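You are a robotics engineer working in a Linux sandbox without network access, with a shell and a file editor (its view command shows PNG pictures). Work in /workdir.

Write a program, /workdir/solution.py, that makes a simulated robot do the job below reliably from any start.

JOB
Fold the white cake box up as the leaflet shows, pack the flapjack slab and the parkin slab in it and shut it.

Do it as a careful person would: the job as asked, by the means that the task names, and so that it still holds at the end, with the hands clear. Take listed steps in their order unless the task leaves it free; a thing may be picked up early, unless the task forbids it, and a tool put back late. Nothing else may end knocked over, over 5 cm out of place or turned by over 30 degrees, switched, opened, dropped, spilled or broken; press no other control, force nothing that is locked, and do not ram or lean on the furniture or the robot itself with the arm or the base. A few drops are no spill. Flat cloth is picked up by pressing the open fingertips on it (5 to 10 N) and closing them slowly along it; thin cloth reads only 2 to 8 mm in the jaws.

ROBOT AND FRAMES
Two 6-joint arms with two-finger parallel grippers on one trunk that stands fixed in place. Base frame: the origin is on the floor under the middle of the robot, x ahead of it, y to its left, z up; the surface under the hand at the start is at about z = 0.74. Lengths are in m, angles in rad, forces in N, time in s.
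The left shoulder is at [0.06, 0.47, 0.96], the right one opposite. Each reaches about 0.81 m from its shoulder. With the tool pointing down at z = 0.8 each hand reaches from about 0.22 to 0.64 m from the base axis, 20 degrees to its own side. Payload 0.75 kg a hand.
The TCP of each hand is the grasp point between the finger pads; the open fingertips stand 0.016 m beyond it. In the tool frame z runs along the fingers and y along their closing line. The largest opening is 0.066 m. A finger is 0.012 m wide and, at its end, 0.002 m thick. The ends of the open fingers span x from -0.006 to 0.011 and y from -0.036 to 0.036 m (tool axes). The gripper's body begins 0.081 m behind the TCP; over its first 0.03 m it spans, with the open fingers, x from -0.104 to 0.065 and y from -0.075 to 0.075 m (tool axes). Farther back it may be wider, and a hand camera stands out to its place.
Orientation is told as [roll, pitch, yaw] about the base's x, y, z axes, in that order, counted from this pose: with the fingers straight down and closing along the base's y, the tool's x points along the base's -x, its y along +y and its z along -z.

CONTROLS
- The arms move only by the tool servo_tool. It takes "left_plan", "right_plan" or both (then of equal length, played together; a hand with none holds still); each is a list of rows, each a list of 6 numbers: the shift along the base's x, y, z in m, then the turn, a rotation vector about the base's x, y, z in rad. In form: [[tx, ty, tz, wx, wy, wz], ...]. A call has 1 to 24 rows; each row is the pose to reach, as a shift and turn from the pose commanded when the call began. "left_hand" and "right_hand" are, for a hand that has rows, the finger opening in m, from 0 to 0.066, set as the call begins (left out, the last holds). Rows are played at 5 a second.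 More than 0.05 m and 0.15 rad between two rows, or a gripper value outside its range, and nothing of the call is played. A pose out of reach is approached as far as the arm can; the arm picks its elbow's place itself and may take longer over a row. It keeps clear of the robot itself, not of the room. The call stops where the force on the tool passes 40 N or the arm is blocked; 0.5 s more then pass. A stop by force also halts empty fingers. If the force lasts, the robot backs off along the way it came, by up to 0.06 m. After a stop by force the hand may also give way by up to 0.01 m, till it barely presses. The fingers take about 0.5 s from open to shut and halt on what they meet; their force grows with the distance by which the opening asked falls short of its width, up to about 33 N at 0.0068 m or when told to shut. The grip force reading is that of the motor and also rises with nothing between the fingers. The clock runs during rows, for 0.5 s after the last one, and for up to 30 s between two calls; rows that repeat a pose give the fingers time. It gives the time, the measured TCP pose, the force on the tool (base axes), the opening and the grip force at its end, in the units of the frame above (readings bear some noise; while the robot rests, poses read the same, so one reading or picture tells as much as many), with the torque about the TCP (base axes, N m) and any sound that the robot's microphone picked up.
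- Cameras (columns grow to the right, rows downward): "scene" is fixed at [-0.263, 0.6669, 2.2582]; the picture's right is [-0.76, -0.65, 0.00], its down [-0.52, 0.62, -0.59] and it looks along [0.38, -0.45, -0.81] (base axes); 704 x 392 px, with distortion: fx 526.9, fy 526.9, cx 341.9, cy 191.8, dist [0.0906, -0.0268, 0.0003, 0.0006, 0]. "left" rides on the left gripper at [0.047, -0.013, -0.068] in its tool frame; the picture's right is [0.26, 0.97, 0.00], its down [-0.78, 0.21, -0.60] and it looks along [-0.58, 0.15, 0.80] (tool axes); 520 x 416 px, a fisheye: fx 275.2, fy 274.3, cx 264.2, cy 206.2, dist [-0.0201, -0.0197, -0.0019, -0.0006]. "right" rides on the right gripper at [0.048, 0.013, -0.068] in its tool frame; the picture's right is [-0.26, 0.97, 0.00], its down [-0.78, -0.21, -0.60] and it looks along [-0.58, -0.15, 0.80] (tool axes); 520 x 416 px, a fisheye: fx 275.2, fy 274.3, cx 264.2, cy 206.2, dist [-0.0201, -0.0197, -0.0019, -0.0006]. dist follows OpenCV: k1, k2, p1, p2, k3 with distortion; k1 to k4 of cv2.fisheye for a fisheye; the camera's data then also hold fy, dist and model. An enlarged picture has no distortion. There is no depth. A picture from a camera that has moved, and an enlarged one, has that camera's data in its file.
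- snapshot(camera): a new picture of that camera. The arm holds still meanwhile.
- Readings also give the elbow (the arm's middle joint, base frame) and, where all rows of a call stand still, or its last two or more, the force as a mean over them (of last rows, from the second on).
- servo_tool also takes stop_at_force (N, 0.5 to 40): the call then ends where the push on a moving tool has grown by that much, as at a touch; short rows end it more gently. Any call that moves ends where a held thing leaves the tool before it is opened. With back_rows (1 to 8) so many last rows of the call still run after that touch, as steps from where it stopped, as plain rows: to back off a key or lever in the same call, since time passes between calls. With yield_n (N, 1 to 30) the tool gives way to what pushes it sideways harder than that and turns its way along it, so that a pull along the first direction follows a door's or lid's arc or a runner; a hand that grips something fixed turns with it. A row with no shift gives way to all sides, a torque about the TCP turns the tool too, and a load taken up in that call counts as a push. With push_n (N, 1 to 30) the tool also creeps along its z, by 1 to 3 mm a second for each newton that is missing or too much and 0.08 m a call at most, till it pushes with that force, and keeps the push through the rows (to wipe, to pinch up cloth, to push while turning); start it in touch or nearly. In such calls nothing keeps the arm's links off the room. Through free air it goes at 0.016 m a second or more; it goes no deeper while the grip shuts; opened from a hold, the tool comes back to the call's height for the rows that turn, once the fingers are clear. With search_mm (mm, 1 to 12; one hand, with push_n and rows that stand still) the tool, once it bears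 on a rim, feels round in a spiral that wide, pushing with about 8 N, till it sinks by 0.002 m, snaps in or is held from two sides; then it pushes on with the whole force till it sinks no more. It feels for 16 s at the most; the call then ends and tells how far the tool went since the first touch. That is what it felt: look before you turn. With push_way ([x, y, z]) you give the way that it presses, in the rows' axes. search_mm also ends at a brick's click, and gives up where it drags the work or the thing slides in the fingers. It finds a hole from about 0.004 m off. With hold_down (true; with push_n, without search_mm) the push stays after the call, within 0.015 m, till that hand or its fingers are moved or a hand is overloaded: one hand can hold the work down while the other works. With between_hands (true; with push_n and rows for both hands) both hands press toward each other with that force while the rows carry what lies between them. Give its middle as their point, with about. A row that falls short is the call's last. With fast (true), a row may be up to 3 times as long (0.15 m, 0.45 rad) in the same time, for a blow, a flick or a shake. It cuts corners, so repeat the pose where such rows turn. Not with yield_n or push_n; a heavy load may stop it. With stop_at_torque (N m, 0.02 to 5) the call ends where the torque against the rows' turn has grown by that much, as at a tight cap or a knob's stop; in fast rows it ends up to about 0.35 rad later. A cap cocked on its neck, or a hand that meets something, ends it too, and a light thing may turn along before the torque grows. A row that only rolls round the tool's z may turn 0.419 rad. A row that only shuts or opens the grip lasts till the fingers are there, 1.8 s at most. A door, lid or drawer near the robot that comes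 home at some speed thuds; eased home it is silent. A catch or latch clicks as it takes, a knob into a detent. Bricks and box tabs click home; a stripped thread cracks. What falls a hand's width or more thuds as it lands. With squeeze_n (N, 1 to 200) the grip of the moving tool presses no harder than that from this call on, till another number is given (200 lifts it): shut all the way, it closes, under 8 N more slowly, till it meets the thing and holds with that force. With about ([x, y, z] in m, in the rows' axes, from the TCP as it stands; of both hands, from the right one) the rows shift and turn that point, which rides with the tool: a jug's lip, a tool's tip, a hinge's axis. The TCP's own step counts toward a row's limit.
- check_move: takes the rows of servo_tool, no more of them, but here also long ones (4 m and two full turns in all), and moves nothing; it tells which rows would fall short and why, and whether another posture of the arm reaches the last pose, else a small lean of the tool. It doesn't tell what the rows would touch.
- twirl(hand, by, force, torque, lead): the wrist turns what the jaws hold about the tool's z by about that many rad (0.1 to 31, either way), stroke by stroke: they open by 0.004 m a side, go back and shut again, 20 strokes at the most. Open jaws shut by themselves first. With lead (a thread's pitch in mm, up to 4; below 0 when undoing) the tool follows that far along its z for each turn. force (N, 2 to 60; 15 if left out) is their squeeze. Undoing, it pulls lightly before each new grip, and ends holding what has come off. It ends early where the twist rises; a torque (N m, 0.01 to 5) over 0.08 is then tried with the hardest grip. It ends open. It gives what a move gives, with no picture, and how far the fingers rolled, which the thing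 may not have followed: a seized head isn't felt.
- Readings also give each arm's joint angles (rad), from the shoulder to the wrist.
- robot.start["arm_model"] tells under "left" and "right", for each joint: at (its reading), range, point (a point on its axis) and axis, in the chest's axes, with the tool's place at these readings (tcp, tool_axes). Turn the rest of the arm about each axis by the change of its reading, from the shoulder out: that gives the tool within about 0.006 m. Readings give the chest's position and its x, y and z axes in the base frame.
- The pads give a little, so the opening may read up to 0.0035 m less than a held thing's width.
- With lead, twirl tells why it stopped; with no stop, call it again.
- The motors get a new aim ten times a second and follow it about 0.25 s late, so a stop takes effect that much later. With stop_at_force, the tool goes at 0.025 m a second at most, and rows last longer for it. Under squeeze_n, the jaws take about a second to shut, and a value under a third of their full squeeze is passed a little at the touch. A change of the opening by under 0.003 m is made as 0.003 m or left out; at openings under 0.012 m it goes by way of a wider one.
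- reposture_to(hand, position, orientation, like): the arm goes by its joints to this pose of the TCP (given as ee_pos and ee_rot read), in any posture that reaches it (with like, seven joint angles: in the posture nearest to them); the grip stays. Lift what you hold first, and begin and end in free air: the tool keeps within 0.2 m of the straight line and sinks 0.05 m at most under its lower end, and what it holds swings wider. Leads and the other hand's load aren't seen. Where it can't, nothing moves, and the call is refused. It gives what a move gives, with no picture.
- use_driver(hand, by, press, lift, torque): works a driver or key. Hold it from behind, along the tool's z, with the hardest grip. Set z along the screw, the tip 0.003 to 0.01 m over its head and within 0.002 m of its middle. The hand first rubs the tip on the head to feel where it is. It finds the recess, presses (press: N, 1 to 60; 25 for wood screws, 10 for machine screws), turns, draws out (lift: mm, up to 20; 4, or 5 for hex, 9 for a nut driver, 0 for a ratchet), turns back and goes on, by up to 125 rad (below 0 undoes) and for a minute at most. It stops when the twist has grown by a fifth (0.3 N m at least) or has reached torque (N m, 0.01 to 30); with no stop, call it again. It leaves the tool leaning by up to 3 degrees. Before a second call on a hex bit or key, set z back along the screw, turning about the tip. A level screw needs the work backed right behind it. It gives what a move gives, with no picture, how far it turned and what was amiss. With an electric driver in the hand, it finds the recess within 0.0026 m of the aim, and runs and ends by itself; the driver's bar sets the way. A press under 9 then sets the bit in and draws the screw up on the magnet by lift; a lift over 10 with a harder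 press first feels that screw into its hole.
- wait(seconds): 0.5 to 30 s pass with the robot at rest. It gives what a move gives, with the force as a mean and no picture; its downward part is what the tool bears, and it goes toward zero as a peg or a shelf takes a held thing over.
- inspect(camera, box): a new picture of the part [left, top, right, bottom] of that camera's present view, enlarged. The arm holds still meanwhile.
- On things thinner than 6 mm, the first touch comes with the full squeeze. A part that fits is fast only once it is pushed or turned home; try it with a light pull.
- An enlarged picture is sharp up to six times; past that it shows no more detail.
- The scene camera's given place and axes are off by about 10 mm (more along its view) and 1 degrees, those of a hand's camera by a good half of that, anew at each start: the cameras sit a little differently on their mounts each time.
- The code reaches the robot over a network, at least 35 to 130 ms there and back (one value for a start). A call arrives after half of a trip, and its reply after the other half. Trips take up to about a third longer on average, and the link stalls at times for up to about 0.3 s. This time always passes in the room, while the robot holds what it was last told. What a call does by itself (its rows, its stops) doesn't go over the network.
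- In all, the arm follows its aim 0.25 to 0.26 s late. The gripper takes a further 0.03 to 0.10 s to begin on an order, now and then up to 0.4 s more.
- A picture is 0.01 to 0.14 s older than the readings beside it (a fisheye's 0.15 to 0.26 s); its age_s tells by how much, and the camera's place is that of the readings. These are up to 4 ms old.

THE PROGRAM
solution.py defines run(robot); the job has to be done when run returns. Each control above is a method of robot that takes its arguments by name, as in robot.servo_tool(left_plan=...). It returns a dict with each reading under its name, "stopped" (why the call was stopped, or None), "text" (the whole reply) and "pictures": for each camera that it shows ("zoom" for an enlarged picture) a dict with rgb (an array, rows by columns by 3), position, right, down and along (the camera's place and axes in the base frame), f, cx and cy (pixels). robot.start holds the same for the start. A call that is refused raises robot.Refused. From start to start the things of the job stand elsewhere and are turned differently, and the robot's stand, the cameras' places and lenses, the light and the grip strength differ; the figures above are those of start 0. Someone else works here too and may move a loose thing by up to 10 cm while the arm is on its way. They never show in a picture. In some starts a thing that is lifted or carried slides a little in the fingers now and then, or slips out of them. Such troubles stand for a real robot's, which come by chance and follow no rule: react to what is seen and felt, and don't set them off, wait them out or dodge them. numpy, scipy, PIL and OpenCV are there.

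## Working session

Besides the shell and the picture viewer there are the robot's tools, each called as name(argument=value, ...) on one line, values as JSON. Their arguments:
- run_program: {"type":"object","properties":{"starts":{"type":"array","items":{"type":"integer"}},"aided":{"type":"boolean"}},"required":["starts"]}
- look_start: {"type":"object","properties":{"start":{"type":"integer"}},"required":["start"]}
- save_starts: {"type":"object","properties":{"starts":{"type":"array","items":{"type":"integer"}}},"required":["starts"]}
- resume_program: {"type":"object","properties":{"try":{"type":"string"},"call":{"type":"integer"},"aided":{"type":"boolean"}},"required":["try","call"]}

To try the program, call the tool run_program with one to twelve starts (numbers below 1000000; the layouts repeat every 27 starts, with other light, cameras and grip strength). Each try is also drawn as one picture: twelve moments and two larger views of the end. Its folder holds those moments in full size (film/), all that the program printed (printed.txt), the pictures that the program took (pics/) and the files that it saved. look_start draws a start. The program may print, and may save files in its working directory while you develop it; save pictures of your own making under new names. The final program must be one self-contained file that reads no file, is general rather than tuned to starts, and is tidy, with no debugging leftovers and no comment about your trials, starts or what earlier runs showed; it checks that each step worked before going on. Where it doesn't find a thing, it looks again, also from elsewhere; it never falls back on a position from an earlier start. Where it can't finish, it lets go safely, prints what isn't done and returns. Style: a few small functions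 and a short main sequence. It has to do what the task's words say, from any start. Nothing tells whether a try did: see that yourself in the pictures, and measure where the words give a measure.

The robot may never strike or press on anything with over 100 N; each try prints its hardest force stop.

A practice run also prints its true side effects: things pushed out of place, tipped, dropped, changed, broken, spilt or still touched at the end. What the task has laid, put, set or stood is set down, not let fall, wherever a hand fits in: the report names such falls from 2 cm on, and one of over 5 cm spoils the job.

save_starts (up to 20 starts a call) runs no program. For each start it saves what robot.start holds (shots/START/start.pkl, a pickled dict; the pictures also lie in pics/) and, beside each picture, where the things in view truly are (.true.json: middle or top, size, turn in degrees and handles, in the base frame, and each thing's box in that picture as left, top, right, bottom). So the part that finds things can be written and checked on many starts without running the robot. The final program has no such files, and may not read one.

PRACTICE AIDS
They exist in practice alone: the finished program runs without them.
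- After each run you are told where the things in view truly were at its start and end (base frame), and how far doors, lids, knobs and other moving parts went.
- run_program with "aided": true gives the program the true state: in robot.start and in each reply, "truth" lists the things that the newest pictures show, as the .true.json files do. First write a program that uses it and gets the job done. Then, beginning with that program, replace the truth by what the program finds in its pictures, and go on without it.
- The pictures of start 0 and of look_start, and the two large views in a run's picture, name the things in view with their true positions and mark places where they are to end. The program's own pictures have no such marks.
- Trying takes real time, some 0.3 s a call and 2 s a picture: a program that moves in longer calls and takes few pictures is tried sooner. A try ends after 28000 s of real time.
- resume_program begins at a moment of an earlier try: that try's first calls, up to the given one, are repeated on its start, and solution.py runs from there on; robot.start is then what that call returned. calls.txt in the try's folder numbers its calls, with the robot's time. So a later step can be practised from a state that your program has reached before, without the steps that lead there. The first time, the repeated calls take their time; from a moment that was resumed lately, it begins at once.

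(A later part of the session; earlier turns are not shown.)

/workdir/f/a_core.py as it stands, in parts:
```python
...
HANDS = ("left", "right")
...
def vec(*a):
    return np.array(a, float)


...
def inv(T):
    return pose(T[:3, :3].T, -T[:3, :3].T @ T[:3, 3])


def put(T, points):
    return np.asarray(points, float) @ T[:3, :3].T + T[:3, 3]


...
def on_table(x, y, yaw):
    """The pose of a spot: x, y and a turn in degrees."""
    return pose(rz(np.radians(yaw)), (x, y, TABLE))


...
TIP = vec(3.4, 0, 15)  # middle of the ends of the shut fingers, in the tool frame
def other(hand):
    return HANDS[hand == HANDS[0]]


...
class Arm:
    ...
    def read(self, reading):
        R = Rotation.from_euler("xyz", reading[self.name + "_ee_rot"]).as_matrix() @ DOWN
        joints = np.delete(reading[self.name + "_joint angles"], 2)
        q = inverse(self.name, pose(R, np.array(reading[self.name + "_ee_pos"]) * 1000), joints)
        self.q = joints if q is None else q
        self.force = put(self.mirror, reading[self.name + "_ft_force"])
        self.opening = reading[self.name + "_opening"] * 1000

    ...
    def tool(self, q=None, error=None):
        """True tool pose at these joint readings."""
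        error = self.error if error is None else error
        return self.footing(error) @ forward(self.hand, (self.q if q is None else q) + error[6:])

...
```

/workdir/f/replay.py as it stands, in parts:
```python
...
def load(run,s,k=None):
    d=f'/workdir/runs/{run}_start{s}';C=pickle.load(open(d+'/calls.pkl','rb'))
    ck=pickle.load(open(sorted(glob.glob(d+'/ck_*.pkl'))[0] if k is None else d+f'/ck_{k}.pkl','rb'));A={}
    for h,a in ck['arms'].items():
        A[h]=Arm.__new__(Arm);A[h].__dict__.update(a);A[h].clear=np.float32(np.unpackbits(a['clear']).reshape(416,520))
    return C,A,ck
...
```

```bash
cd /workdir/runs; grep -l "def fold_front_ears" */solution.py | head -3; for r in $(grep -l "def fold_front_ears" */solution.py | head -4); do d=$(dirname $r); echo == $d; cat $d/printed.txt $d/log.txt 2>/dev/null | cut -c1-260 | head -24; done
```

```text
030_start11/solution.py
031_start11/solution.py
032_start11/solution.py
== 030_start11
162 swept | R=72 Rf=129 inner=1 Rw=1? L=90 Lf=4 | [374.3  12.3   0. ] [0.  0.  0.3]
    162 swept r [ 65.1 -56.9  42. ] off [5.1 1.5 3. ] F [-3.9 -3.9  1.1] M [0.03, -0.04, 0.03] w 0.0 24.3
173 swept | R=72 Rf=75 inner=1 Rw=1? L=90 Lf=137 | [374.6  11.7   0. ] [0.  0.  0.1]
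    173 swept r [-56.3 -57.4  32.2] off [-2.4  0.3 -2.7] F [-2.4 -4.8  1.8] M [0.01, -0.01, 0.05] w 0.0 24.5
177 fears | R=72 Rf=75 inner=1 Rw=1? L=90 Lf=80 | [374.6  11.5   0. ] [0.  0.  0.2]
CHECKPOINT fears 177
189 before | R=72 Rf=75 inner=1 back=2 lid=5 Rw=1? L=90 Lf=80 | [373.   10.9  13.6] [-7.   0.1 -0.5]
    189 before r [   9.  -199.5  -27.3] off [ 5.3 -0.8  3.4] F [ 0.2 -9.1 32.5] M [-3.32, -0.47, 0.16] w 0.0 24.9
192 scooped | R=72 Rf=75 front=17 top=10 inner=9 back=2 lid=4 Rw=1? L=90 Lf=80 | [373.6  12.8  12.7] [-6.8  0.1 -0.3]
    192 scooped r [ -17.5 -156.1   12.6] off [-19.7  -0.7 -26.6] F [ 2.6 -3.2 -4.3] M [0.08, 0.07, 0.06] w 0.0 24.5
195 lowered | R=72 Rf=75 front=43 top=10 inner=8 Rw=1? L=91 Lf=87 | [372.5  13.2   0. ] [0.  0.  0.3]
    195 lowered r [ -18.  -131.8   47. ] off [-19.8   0.4 -22.9] F [-2.7 -5.2  1.7] M [-0.04, 0.01, 0.01] w 0.0 24.2
199 75 19 | R=72 Rf=89 front=90 top=3 inner=2 Rw=1? L=90 Lf=90 | [372.8  12.9   0. ] [0.  0.  0.2]
    199 75 19 r [-20.8 -99.3  45.3] off [-22.7   0.5 -28.5] F [-2.4 -6.3  0.7] M [0.02, -0.07, 0.02] w 43.4 0.1
202 90 25 | R=72 Rf=98 front=92 top=21 inner=2 Rw=1? L=90 Lf=149 | [379.2  22.    0. ] [0. 0. 5.]
    202 90 25 r [-22.8 -94.4  46.9] off [-10.2 -13.5 -21.6] F [ -9.4 -24.4  22.1] M [0.55, -0.02, 0.35] w 41.9 0.1
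205 91 35 | R=84 Rf=117 front=92 top=81 inner=-4 Rw=1? L=90 Lf=149 | [380.7  24.2   0. ] [0.  0.  6.1]
    205 91 35 r [-22.8 -88.8  44.9] off [ -7.6 -13.4 -15.1] F [-10.3 -25.4  28.3] M [0.63, -0.05, 0.14] w 41.8 0.0
   NOTE 206 ['stopped in row 1 (right hand): the force on the tool passed its limit at 40 N (the readings are from after the stop); the commanded pose is now the me']
208 91 45 | R=84 Rf=102 front=91 top=70 Rw=1? L=90 Lf=109 | [383.1  24.7   0. ] [0.  0.  5.3]
    208 91 45 r [-23.3 -89.9  46. ] off [0. 0. 0.] F [ 0.1 -3.1  5.3] M [0.23, 0.01, 0.08] w 43.2 0.0
211 90 55 | R=88 Rf=102? front=91 top=84 inner=6 Rw=1 L=89 Lf=98 | [390.5  28.9   0. ] [0.  0.  5.6]
    211 90 55 r [-20.2 -86.3  49.2] off [ 4.  -6.3  7.6] F [ -9.1 -13.3  13.8] M [0.34, 0.05, 0.22] w 43.1 0.1
214 90 65 | R=90 Rf=102? front=91 top=94 inner=7 Rw=1 L=90 Lf=93 | [390.5  28.9   0. ] [0.  0.  5.6]
== 031_start11
{'name': 'flapjack slab', 'centre': [0.413, -0.319, 0.75], 'size': [0.11, 0.05, 0.02], 'yaw': -60.0, 'tilt': 0, 'foot_top_z': [0.74, 0.76]}
    188 slab r [  38.6 -329.5    5.5] off [1.2 1.1 0.5] F [-0.1  0.1  0.2] M [0.03, 0.05, -0.03] w 48.5 4.5
    189 carried r [ 193.5 -462.6   14.4] off [-0.6 -0.6 -0.6] F [-6.3  0.2  0.7] M [-0.01, -0.09, -0.03] w 48.5 4.3
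CHECKPOINT fears 193
200 before | R=72 Rf=75 inner=1 back=2 lid=5 Rw=1? L=90 Lf=80 | [372.4  10.8  14.3] [-7.3  0.3 -0.8]
    200 before r [   5.2 -196.8  -32.5] off [0. 0. 0.] F [-2.  -0.9  0.4] M [0.07, -0.01, 0.03] w 0.0 0.0
203 scooped | R=72 Rf=75 front=22 top=9 inner=8 back=2 lid=5 Rw=1? L=89 Lf=81 | [374.   11.9  15.3] [-7.8  0.1 -0.1]
    203 scooped r [   3.4 -157.3   30.8] off [ 2.3 -0.9 -3.2] F [-0.1 -2.  -5.2] M [0.07, 0.01, 0.04] w 0.0 0.0
206 lowered | R=72 Rf=75 front=47 top=9 inner=8 Rw=1? L=90 Lf=87 | [374.4  15.1   0. ] [0.  0.  1.2]
    206 lowered r [   2.2 -132.3   71.5] off [4.5 1.  1.6] F [-2.4 -5.   2.1] M [-0.08, -0.03, -0.04] w 0.0 0.0
Traceback (most recent call last):
  File "solution.py", line 849, in run
    try: f(rig)
         ~^^^^^
  File "solution.py", line 888, in run
    roll_front(rig,at(375,11,0,{**b.angles,'near side':90}));park(rig,FRONT);b=peek(rig,'front');checkpoint(rig,'front')
    ~~~~~~~~~~^^^^^^^^^^^^^^^^^^^^^^^^^^^^^^^^^^^^^^^^^^^^^^
  File "solution.py", line 776, in roll_front
    rig.move(FRONT, chain_stop(box, wall, roll, tilt, opening, force), grip=opening, squeeze_n=HARD, step=5);note(rig,FRONT,f'{wall} {roll}',TIP,1)
    ~~~~~~~~^^^^^^^^^^^^^^^^^^^^^^^^^^^^^^^^^^^^^^^^^^^^^^^^^^^^^^^^^^^^^^^^^^^^^^^^^^^^^^^^^^^^^^^^^^^^^^^^
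  File "solution.py", line 320, in move
    track = self.line(hand, stops, step)
  File "solution.py", line 291, in line
    raise Failed(f"the {hand} arm cannot reach its work")
== 032_start11
201 before | R=72 Rf=75 inner=1 back=2 lid=5 Rw=1? L=90 Lf=80 | [372.3  10.7  14.6] [-7.5  0.1 -0.9]
    201 before r [   6.6 -195.8  -33.2] off [0. 0. 0.] F [ 0.1 -1.4 -0.1] M [0.04, 0.08, -0.05] w 0.0 0.1
204 scooped | R=72 Rf=75 front=21 top=9 inner=7 back=2 lid=5 Rw=1? L=89 Lf=80 | [373.5  11.8  15.5] [-7.9 -0.  -0.2]
    204 scooped r [   2.1 -158.2   29.3] off [ 0.  -2.  -4.1] F [ 0.5 -1.7 -5.3] M [0.02, -0.06, 0.0] w 0.0 0.0
207 lowered | R=72 Rf=75 front=46 top=10 inner=8 Rw=1? L=91 Lf=88 | [373.7  14.6   0. ] [0.  0.  0.9]
    207 lowered r [   0.6 -132.9   70. ] off [ 1.5 -0.1  0.1] F [-1.8 -3.8  1.2] M [-0.06, -0.01, 0.0] w 0.0 0.1
211 75 19 | R=72 Rf=87 front=83 top=7 inner=6 Rw=1? L=90 Lf=89 | [373.9  14.4   0. ] [0.  0.  0.9]
    211 75 19 r [  -0.7 -102.    72.3] off [-0.3 -1.6 -1.5] F [-2.8 -5.5  1.9] M [0.01, -0.04, 0.0] w 43.9 0.1
214 90 25 | R=73 Rf=99 front=91 top=33 inner=12 Rw=1? L=90 Lf=90 | [373.9  14.4   0. ] [0.  0.  0.9]
    214 90 25 r [ -1.1 -76.8  64.2] off [-1.  -2.8 -4.3] F [-3.8 -6.9  3.7] M [0.1, 0.01, 0.02] w 43.8 0.1
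217 91 35 | R=80 Rf=106 front=91 top=58 inner=12 Rw=1? L=90 Lf=90 | [373.9  14.4   0. ] [0.  0.  0.9]
    217 91 35 r [ -1.  -68.7  54.8] off [-1.  -2.1 -5.2] F [-3.3 -6.8  6. ] M [0.1, 0.07, 0.05] w 44.0 0.0
220 91 45 | R=89 Rf=102 front=90 top=83 inner=12 Rw=1? L=90 Lf=90 | [373.9  14.4   0. ] [0.  0.  0.9]
    220 91 45 r [ -0.9 -66.6  44. ] off [-1.  -2.7 -6.4] F [-2.1 -3.9  5.6] M [0.18, -0.01, 0.0] w 44.2 0.4
223 90 55 | R=90 Rf=91 front=90 top=98 inner=20 Rw=1? L=90 Lf=90 | [374.1  14.4   0. ] [0.  0.  0.9]
    223 90 55 r [ -1.2 -69.7  36.3] off [-1.  -3.7 -5.4] F [-2.7 -2.7  7.3] M [0.24, 0.0, 0.01] w 44.3 1.1
226 90 65 | R=90 Rf=90 front=90 top=98 inner=46 Rw=1? L=90 Lf=90 | [373.8  13.    0. ] [0.  0.  0.2]
    226 90 65 r [ -0.2 -69.6  27.4] off [-1.2 -4.7 -5.1] F [-2.7 -2.9  5.1] M [0.21, 0.05, 0.0] w 35.8 1.0
229 90 75 | R=90 Rf=90 front=90 top=98 inner=59 Rw=1? L=90 Lf=90 | [373.5  11.3   0. ] [ 0.   0.  -0.4]
    229 90 75 r [ -0.3 -69.2  20.7] off [-2.3 -2.  -3. ] F [0.3 3.9 5.5] M [0.03, 0.04, -0.09] w 27.1 1.2
232 90 85 | R=90 Rf=90 front=89 top=96 inner=63 Rw=1? L=90 Lf=90 | [373.5  10.3   0. ] [ 0.   0.  -0.9]
    232 90 85 r [ -0.4 -67.6  20.3] off [-2.9  3.4  2.1] F [2.7 7.3 3.6] M [0.03, 0.02, -0.11] w 19.8 18.4
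235 90 90 | R=90 Rf=90 front=89 top=89 inner=73 Rw=1? L=90 Lf=90 | [373.5  10.3   0. ] [ 0.   0.  -0.9]
    235 90 90 r [  0.  -68.2  20.4] off [-2.5  4.5  3.5] F [2.7 4.2 1.3] M [0.28, 0.3, 0.02] w 18.1 27.9
== 033_start11
200 before | R=72 Rf=75 inner=1 back=2 lid=5 Rw=1? L=90 Lf=80 | [372.4  10.6  14.6] [-7.5  0.1 -0.8]
    200 before r [   5.4 -196.5  -32.9] off [0. 0. 0.] F [-1.3 -0.2  1.4] M [-0.07, 0.0, -0.04] w 0.0 0.1
203 scooped | R=72 Rf=75 front=23 top=9 inner=7 back=2 lid=5 Rw=1? L=89 Lf=81 | [373.6  11.5  15.8] [-7.9 -0.1 -0.3]
    203 scooped r [   2.3 -155.2   28.9] off [ 0.1  0.6 -4.4] F [ 0.3 -0.4 -6.1] M [0.0, -0.02, -0.01] w 0.0 0.0
206 lowered | R=72 Rf=75 front=47 top=9 inner=8 Rw=1? L=91 Lf=88 | [374.2  15.8   0. ] [0.  0.  1.2]
    206 lowered r [  -0.6 -132.5   71. ] off [1.4 1.5 1.1] F [-3.  -4.5  1.8] M [-0.06, -0.04, -0.03] w 0.0 0.0
CHECKPOINT r65 209
212 28 | R=90 Rf=90 front=90 top=98 inner=50 Rw=1? L=90 Lf=90 | [374.4  13.    0. ] [0.  0.  0.1]
    212 28 r [  0.5 -63.3  18.8] off [0.  2.7 3.8] F [ 0.4 -1.1  7.4] M [-0.07, 0.07, -0.04] w 28.4 2.5
215 low | R=90 Rf=90 front=89 top=94 inner=66 Rw=1? L=90 Lf=90 | [374.5  13.3   0. ] [0.  0.  0.4]
    215 low r [  0.8 -67.4  17.7] off [0.7 3.  7.7] F [-0.8 -0.5 12.2] M [0.19, 0.16, -0.1] w 20.0 30.4
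218 tilt 6 | R=89 Rf=90 front=89 top=76 inner=94 Rw=1? L=90 Lf=90 | [374.6  13.4   0. ] [0.  0.  0.4]
    218 tilt 6 r [  0.8 -70.1  18.4] off [0.9 0.4 7.3] F [ 0.8 -1.7  4.4] M [0.02, 0.23, 0.08] w 13.8 28.7
221 tilt 12 | R=89 Rf=90 front=90 top=70 inner=107 Rw=1? L=90 Lf=90 | [374.6  13.6   0. ] [0.  0.  0.4]
    221 tilt 12 r [  1.  -71.2  18.4] off [1.1 2.7 7. ] F [2.6 3.2 2.5] M [-1.07, 0.12, -0.1] w 11.9 33.3
224 tilt 18 | R=89 Rf=90 front=89 top=67 inner=104 Rw=1? L=90 Lf=90 | [374.7  13.3   0. ] [0.  0.  0.2]
    224 tilt 18 r [  1.2 -69.8  18.2] off [1.3 4.8 6.3] F [4.3 6.1 2.7] M [-1.18, 0.02, -0.09] w 15.4 32.7
227 tilt 0 | R=89 Rf=90 front=90 top=75 inner=105 Rw=1? L=90 Lf=90 | [375.   12.9   0. ] [0.  0.  0.1]
    227 tilt 0 r [  1.3 -72.5  15.9] off [ 1.4 -0.3  5.9] F [ -6.2 -10.2   8.8] M [0.05, 0.12, 0.03] w 8.3 30.4
232 front | R=89 Rf=90 front=90 top=77 inner=102 Rw=1? L=90 Lf=90 | [375.1  12.8   0. ] [ 0.  0. -0.]
CHECKPOINT front 232
```

```bash
cd /workdir/f; cat >> replay.py <<'E'
def trace(run,s,a,b,box,hand,part=lambda arm:TIP,k=None,only=''):
    C,A,ck=load(run,s,k);P=inv(on_table(*box))
    for n,name,who,kw,r in C:
        if a<=n<=b and 'left_ee_pos' in r and only in '/'.join(who):
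            for h in A: A[h].read(r)
            print(n,'%.0f'%r['time'],'/'.join(who[-2:]),*[f"{h[0]} {put(P@A[h].tool(),part(A[h]) if h==hand else TIP)} F{(P[:3,:3]@A[h].force).round()} w{A[h].opening:.1f}" for h in (hand,other(hand))])
E
python3 - <<'E'
exec(open('/workdir/f/replay.py').read())
def part(a):
    s=-np.sign(a.tool()[0,1]);return vec(3.4,s*a.opening/2,15)
for s,a,b,box in ((5,180,211,(422,11,4)),(5,212,244,(426,14,2)),(11,159,193,(417,13,7)),(18,192,222,(423,11,5)),(0,160,190,(417,12,7)),(14,164,195,(421,14,6)),(25,161,192,(423,14,4))):
    print('--',s);C,A,ck=load('054',s);print('cal',*[(A[h].error[:3].round(1),np.degrees(A[h].error[3:]).round(1)) for h in ['left']])
    L=[c[0] for c in C if a<=c[0]<=b and 'lift' in c[2]];trace('054',s,L[0]-1,L[7],box,'left',part)
E
```

```text
-- 5
cal (array([-4.3, -2.2, -5.9]), array([ 0.7, -0.3, -0.5,  1. , -0.3, -0.3, -2.5, -4.4,  2.2]))
188 377 reach/settle l [-138.8   10.8    6.5] F[ 0.  0. -1.] w44.0 r [  7.9 -44.1   5.1] F[-3. -2. 28.] w0.0
189 378 fold_edge/lift l [-139.7   12.    -0.8] F[ 0. -1.  2.] w44.0 r [  7.9 -44.1   5.1] F[-3. -2. 26.] w0.0
190 379 fold_edge/lift l [-131.1   12.5   -1.2] F[-6.  7.  2.] w44.4 r [  7.9 -44.    5.1] F[-3. -2. 27.] w0.0
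191 380 fold_edge/lift l [-128.    10.5   -0.7] F[-13.   2.   0.] w45.7 r [  8.3 -45.6   5.5] F[ 3. -4. 28.] w0.0
192 382 fold_edge/lift l [-101.5   15.    12.1] F[ 2. -5. -3.] w44.0 r [  8.3 -45.8   5.5] F[ 4. -1. 27.] w0.0
193 384 fold_edge/lift l [-97.3  13.9  14.1] F[-3.  5.  2.] w44.0 r [  8.3 -45.8   5.5] F[ 4. -2. 27.] w0.0
194 386 fold_edge/lift l [-95.2   6.3  22.2] F[ 1. -0. -3.] w44.0 r [  8.2 -45.8   5.5] F[ 4. -1. 26.] w0.0
195 387 fold_edge/lift l [-98.3   5.9  29.9] F[ 3. -4. -3.] w44.0 r [  8.2 -45.8   5.5] F[ 3. -3. 27.] w0.0
196 389 fold_edge/lift l [-99.1   4.6  38.1] F[-1.  0. -4.] w44.0 r [  8.3 -45.7   5.4] F[ 1. -3. 28.] w0.0
-- 5
cal (array([-4.3, -2.2, -5.9]), array([ 0.7, -0.3, -0.5,  1. , -0.3, -0.3, -2.5, -4.4,  2.2]))
221 439 reach/settle l [-139.1   11.     6.2] F[ 1. -2. -0.] w44.0 r [  8.1 -43.8   5. ] F[-5. -4. 27.] w0.0
222 440 fold_edge/lift l [-139.    11.1   -0.1] F[ 0. -1.  2.] w44.0 r [  8.1 -43.8   5. ] F[-4. -4. 26.] w0.0
223 441 fold_edge/lift l [-130.1   13.    -1.3] F[-6.  6.  2.] w44.4 r [  8.1 -43.8   5.1] F[-4. -4. 27.] w0.0
224 442 fold_edge/lift l [-129.7   10.8   -1.3] F[-14.   2.   0.] w46.1 r [  8.2 -43.9   5.1] F[ 4. -0. 25.] w0.0
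225 444 fold_edge/lift l [-98.3  17.7  12.8] F[ 3. -5. -3.] w44.0 r [  8.  -43.9   5.2] F[ 4. -1. 27.] w0.0
226 446 fold_edge/lift l [-98.   13.8  15.1] F[-3.  5.  2.] w44.0 r [  7.9 -43.9   5.2] F[ 4. -1. 26.] w0.0
227 448 fold_edge/lift l [-94.5   4.8  23.1] F[ 2. -2. -3.] w44.0 r [  7.9 -43.9   5.2] F[ 4. -1. 26.] w0.0
228 449 fold_edge/lift l [-98.5   6.3  30.2] F[ 5. -4. -2.] w44.0 r [  7.9 -43.9   5.2] F[ 1. -2. 26.] w0.0
229 451 fold_edge/lift l [-99.9   4.4  38.7] F[-1. -0. -4.] w44.0 r [  7.9 -43.9   5.1] F[ 1. -2. 26.] w0.0
-- 11
cal (array([ 0.3, -4.7,  0.2]), array([ 0.6, -0.2, -0.2,  0.4, -0.2,  0.1, -1.9, -1. ,  2.8]))
170 338 reach/settle l [-138.4    9.9    7.2] F[-0.  0.  0.] w43.8 r [  7.3 -44.8   5.1] F[-3. -2. 26.] w0.0
171 339 fold_edge/lift l [-139.4   11.9   -0.4] F[-1.  4.  7.] w43.7 r [  7.4 -44.8   5.1] F[-3. -3. 28.] w0.0
172 340 fold_edge/lift l [-136.    10.8   -0.2] F[-5.  9.  7.] w44.2 r [  7.4 -44.8   5.1] F[-2. -2. 27.] w0.0
173 341 fold_edge/lift l [-129.5   10.    -0. ] F[-14.   6.   5.] w45.5 r [  7.4 -44.9   5.2] F[ 5.  0. 25.] w0.0
174 343 fold_edge/lift l [-129.3    9.5    1.7] F[-5. -6. -5.] w44.9 r [  7.3 -44.9   5.2] F[ 5. -0. 25.] w0.0
175 345 fold_edge/lift l [-128.6    9.9    2.8] F[-11.   6.   1.] w45.1 r [  7.3 -44.9   5.2] F[ 5. -0. 25.] w0.0
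176 347 fold_edge/lift l [-128.2    8.5    4. ] F[-11.   9.  -3.] w45.6 r [  7.3 -45.    5.2] F[ 6.  1. 26.] w0.0
177 348 fold_edge/lift l [-126.1    6.6   13.3] F[-6. -1. -6.] w45.4 r [  7.4 -45.    5.2] F[ 3. -2. 27.] w0.0
178 350 fold_edge/lift l [-120.5    3.9   25.6] F[-5.  3. -5.] w44.8 r [  7.4 -45.    5.2] F[-2. -4. 27.] w0.0
-- 18
cal (array([-2. ,  1.8,  4.2]), array([ 0.4,  0.1, -0.2,  0.5,  0.9, -0.8, -2. ,  0.8,  0.4]))
199 393 come/reach l [-139.9   11.4    7.7] F[ 0.  0. -0.] w43.5 r [  7.5 -42.7   5. ] F[-4. -3. 25.] w0.0
200 394 fold_edge/lift l [-139.3   10.3    1.7] F[-3.  9.  7.] w43.5 r [  7.6 -42.7   5. ] F[-5. -2. 24.] w0.0
201 396 fold_edge/lift l [-136.5    9.5    1.5] F[-7.  7.  6.] w44.1 r [  7.7 -42.6   4.9] F[-1. -1. 27.] w0.0
202 397 fold_edge/lift l [-128.    10.7    1.4] F[-14.   5.   4.] w45.5 r [  7.6 -42.5   4.9] F[ 8.  3. 23.] w0.0
203 399 fold_edge/lift l [-127.2   10.     3.7] F[-6. -6. -5.] w44.7 r [  7.6 -42.5   5. ] F[ 7.  2. 24.] w0.0
204 400 fold_edge/lift l [-126.6    9.8    5.1] F[-12.   8.   0.] w44.9 r [  7.6 -42.7   5. ] F[ 7.  3. 25.] w0.0
205 402 fold_edge/lift l [-125.9    8.5    5.4] F[-12.   9.  -5.] w45.8 r [  8.  -43.5   4.7] F[ 7.  1. 26.] w0.0
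206 404 fold_edge/lift l [-123.2    6.2   16.9] F[-5. -1. -6.] w45.2 r [  8.7 -44.6   4.7] F[-0. -2. 24.] w0.0
207 405 fold_edge/lift l [-118.9    5.9   26. ] F[-7.  4. -6.] w44.7 r [  8.9 -44.6   4.7] F[ 1. -1. 27.] w0.0
-- 0
cal (array([ 2.9, -0.9, -1.8]), array([ 0. , -0.5, -0.1,  0.1,  0.6, -0.4, -0.8,  0.4,  2.3]))
167 335 come/reach l [-138.7   11.2    7.8] F[-1. -2. -1.] w43.7 r [  8.1 -44.7   5.6] F[-3.  0. 27.] w0.0
168 336 fold_edge/lift l [-138.8   10.6   -0.1] F[-3.  8.  4.] w43.7 r [  8.1 -44.7   5.6] F[-2. -1. 26.] w0.0
169 338 fold_edge/lift l [-130.2   10.8   -0.2] F[-5.  7.  3.] w44.1 r [  8.1 -44.7   5.6] F[ 1.  2. 29.] w0.0
170 339 fold_edge/lift l [-129.2   10.8   -0.3] F[-13.   4.   3.] w45.6 r [  8.  -44.9   5.7] F[ 8.  5. 26.] w0.0
171 341 fold_edge/lift l [-128.5   10.4    2.2] F[-6. -6. -5.] w44.9 r [  7.9 -45.2   5.8] F[ 6.  3. 24.] w0.0
172 343 fold_edge/lift l [-128.1   10.4    3.1] F[-12.   9.   1.] w45.2 r [  7.8 -45.4   5.9] F[ 6.  3. 26.] w0.0
173 344 fold_edge/lift l [-127.4    8.7    4. ] F[-11.   8.  -4.] w45.6 r [  8.  -46.6   6. ] F[ 5.  2. 26.] w0.0
174 346 fold_edge/lift l [-125.1    7.4   14.6] F[-7. -1. -5.] w45.2 r [  8.1 -46.7   5.9] F[ 6.  2. 28.] w0.0
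175 348 fold_edge/lift l [-119.3    4.5   26.4] F[-6.  3. -6.] w44.5 r [  8.1 -46.7   5.9] F[ 4.  2. 29.] w0.0
-- 14
cal (array([-4.3,  2. , -2. ]), array([-0.5,  0.2, -0. ,  0. ,  0.3,  0.1, -0.7, -0.8, -1.9]))
172 344 reach/settle l [-139.     9.5    7.3] F[ 1. -5. -1.] w43.7 r [  8.5 -44.    6.2] F[-2. -1. 28.] w0.0
173 346 fold_edge/lift l [-139.    10.9    0.5] F[-1.  3.  3.] w43.5 r [  8.5 -44.    6.2] F[-1. -1. 28.] w0.0
174 347 fold_edge/lift l [-128.    11.5    0.6] F[-4.  6.  3.] w44.1 r [  8.5 -44.    6.2] F[ 5.  1. 27.] w0.0
175 348 fold_edge/lift l [-127.5   11.3    0.7] F[-11.  -1.   0.] w45.8 r [  8.4 -44.    6.4] F[10.  4. 23.] w0.0
176 350 fold_edge/lift l [-127.3   11.6    3.1] F[-7. -5. -4.] w45.0 r [  8.4 -44.    6.3] F[10.  4. 26.] w0.0
177 352 fold_edge/lift l [-126.4   11.4    4.6] F[-13.   7.   1.] w45.4 r [  8.4 -44.1   6.4] F[10.  4. 24.] w0.0
178 353 fold_edge/lift l [-126.1   10.     5.9] F[-12.   9.  -4.] w46.0 r [  8.5 -44.9   6.3] F[11.  2. 27.] w0.0
179 355 fold_edge/lift l [-123.7    7.7   16.3] F[-8.  1. -5.] w45.4 r [  8.7 -45.9   6.1] F[ 7.  2. 28.] w0.0
180 357 fold_edge/lift l [-114.8    4.7   30.4] F[-7.  4. -5.] w44.6 r [  8.7 -46.    6.1] F[ 3. -0. 29.] w0.0
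-- 25
cal (array([-2. , -0.7, -0.4]), array([ 0. ,  0. , -0.1,  0.2,  0.2, -0.3, -3.5,  0.1,  1.3]))
169 338 reach/settle l [-139.7    9.9    7.3] F[ 1. -2. -2.] w43.9 r [  9.8 -44.6   6.1] F[ 0. -1. 24.] w0.0
170 340 fold_edge/lift l [-139.6    9.5    0.3] F[ 1. -1.  7.] w43.9 r [  9.9 -44.6   6.1] F[-0. -1. 23.] w0.0
171 341 fold_edge/lift l [-132.3    9.9    0.5] F[-5.  7.  3.] w44.2 r [  9.8 -44.6   6.1] F[-1. -1. 25.] w0.0
172 342 fold_edge/lift l [-130.4    9.9    0.8] F[-14.   7.   2.] w45.8 r [  9.8 -44.8   6.3] F[ 7.  2. 22.] w0.0
173 344 fold_edge/lift l [-130.5    9.6    2.8] F[-6. -5. -4.] w45.1 r [  9.7 -44.8   6.3] F[ 6.  2. 22.] w0.0
174 346 fold_edge/lift l [-129.8    8.8    4.1] F[-12.   8.   1.] w45.4 r [  9.7 -44.9   6.3] F[ 7.  1. 22.] w0.0
175 347 fold_edge/lift l [-129.5    7.6    4.3] F[-12.   8.  -5.] w45.8 r [  9.9 -45.5   6. ] F[ 8.  0. 24.] w0.0
176 349 fold_edge/lift l [-126.6    4.8   16.5] F[-5. -2. -4.] w45.6 r [ 10.5 -46.2   6.1] F[ 7.  0. 25.] w0.0
177 351 fold_edge/lift l [-120.3    3.7   28.1] F[-7.  4. -5.] w44.9 r [ 10.5 -46.    6. ] F[-0. -4. 26.] w0.0
```

```bash
cd /workdir/f; python3 - <<'E'
exec(open('/workdir/f/replay.py').read())
for s in (5,11,18,0,14,25):
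    C,A,ck=load('054',s);o=[]
    for n,name,who,kw,r in C:
        if 'left_ee_pos' in r:
            for h in A: A[h].read(r)
            if who[-1]=='slide' and A['left'].force[2]>8:
                o.append('%d '%n+' '.join('%.1f'%(min(put(A[h].tool(),(x,y,15))[2] for x in (-1.5,8.3) for y in (-1.8,1.8))-743) for h in HANDS))
    print(s,' | '.join(o))
def part(a):
    s=np.sign(a.tool()[0,1]);return vec(3.4,s*a.opening/2,15)
for s,a,b,box in ((5,130,161,(320,71,20)),(14,113,145,(318,60,16)),(18,142,173,(321,69,20))):
    print('--',s);C,A,ck=load('054',s)
    L=[c[0] for c in C if a<=c[0]<=b and 'lift' in c[2]];trace('054',s,L[0],L[6],box,'left',part)
E
```

```text
5 120 -0.5 -0.3 | 170 -2.2 -1.3 | 171 -1.1 -0.6 | 172 -0.9 -0.5
11 99 0.7 -0.4 | 100 0.9 -0.2 | 149 0.9 -0.1 | 150 1.1 -0.5 | 151 1.1 -0.5
18 115 1.2 -1.9 | 116 2.2 0.2 | 117 2.1 0.6 | 133 1.9 -0.3 | 134 1.9 0.5 | 182 1.9 -0.0 | 183 0.3 -1.2 | 184 0.2 -1.3
0 83 -0.3 -0.1 | 85 -0.3 0.1 | 101 -0.4 0.0 | 102 -0.1 0.6 | 150 -0.3 0.1 | 151 -0.2 -0.2 | 152 -0.3 -0.1
14 103 -0.3 -0.1 | 154 -1.2 0.8 | 155 -2.3 -0.2 | 156 -2.6 -0.0
25 100 0.0 -0.1 | 101 0.3 0.2 | 151 0.3 0.4 | 152 -0.0 -0.1 | 153 0.0 -0.1
-- 5
139 285 fold_edge/lift l [140.   30.8  -1.1] F[-1.  3.  5.] w43.9 r [-16.2 -45.5   4. ] F[-3. -3. 24.] w0.0
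140 286 fold_edge/lift l [131.4  30.2  -1.4] F[ 7. -5. -2.] w44.4 r [-16.1 -45.5   3.9] F[-3. -3. 27.] w0.0
141 287 fold_edge/lift l [130.2  32.2  -1.2] F[15. -4. -0.] w45.7 r [-16.3 -45.3   3.9] F[-10.  -4.  26.] w0.0
142 289 fold_edge/lift l [128.3  35.    0.9] F[14. -2. -2.] w45.6 r [-16.4 -44.7   3.9] F[-10.  -3.  24.] w0.0
143 291 fold_edge/lift l [127.1  35.8   1. ] F[12. -1. -2.] w45.2 r [-16.4 -44.5   3.9] F[-11.  -4.  25.] w0.0
144 292 fold_edge/lift l [126.7  33.1   2.8] F[ 6. 10.  0.] w45.6 r [-16.3 -44.5   3.9] F[-12.  -5.  27.] w0.0
145 294 fold_edge/lift l [121.7  27.9  17.1] F[ 3.  9. -0.] w45.1 r [-16.3 -44.5   3.9] F[-9. -4. 28.] w0.0
-- 14
123 252 fold_edge/lift l [138.2  32.5  -1. ] F[ 0. -2.  2.] w43.9 r [-16.3 -45.6   7.1] F[-6. -5. 30.] w0.0
124 254 fold_edge/lift l [132.   34.   -1.4] F[ 8. -7. -4.] w44.6 r [-16.3 -45.6   7. ] F[-6. -5. 29.] w0.0
125 255 fold_edge/lift l [131.3  35.5  -1.5] F[15. -3. -2.] w46.2 r [-16.5 -45.3   6.9] F[-11.  -4.  30.] w0.0
126 257 fold_edge/lift l [129.3  38.8   0.4] F[14. -2. -2.] w45.8 r [-16.6 -44.7   6.8] F[-11.  -5.  30.] w0.0
127 259 fold_edge/lift l [128.2  39.5   0.7] F[14. -3. -4.] w45.6 r [-16.6 -44.5   6.8] F[-10.  -4.  30.] w0.0
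128 260 fold_edge/lift l [127.7  33.7   3.4] F[ 5. 11.  1.] w45.6 r [-16.6 -44.6   6.8] F[-12.  -5.  31.] w0.0
129 262 fold_edge/lift l [122.   29.6  18.5] F[2. 8. 0.] w45.0 r [-16.5 -44.5   6.8] F[-11.  -6.  31.] w0.0
-- 18
151 303 fold_edge/lift l [139.6  32.1   0.7] F[-2.  5.  7.] w43.8 r [-16.  -45.7   6.2] F[-4. -3. 27.] w0.0
152 304 fold_edge/lift l [133.3  32.3   0.9] F[ 7. -6. -0.] w44.4 r [-16.1 -45.6   6.2] F[-5. -5. 29.] w0.0
153 305 fold_edge/lift l [132.1  33.1   1.2] F[15. -3. -2.] w46.1 r [-16.2 -45.5   6.3] F[-13.  -7.  31.] w0.0
154 307 fold_edge/lift l [131.5  34.4   3.2] F[15. -4. -2.] w45.8 r [-16.1 -44.7   6.2] F[-13.  -6.  31.] w0.0
155 309 fold_edge/lift l [130.2  35.3   3.4] F[13. -3. -2.] w45.5 r [-16.1 -44.5   6.2] F[-12.  -7.  30.] w0.0
156 310 fold_edge/lift l [129.9  35.4   3.5] F[ 6. 13.  1.] w45.8 r [-16.1 -44.5   6.2] F[-14.  -8.  31.] w0.0
157 312 fold_edge/lift l [125.7  31.6  17.8] F[ 3. 10.  0.] w45.2 r [-16.1 -44.4   6.2] F[-12.  -7.  30.] w0.0
```

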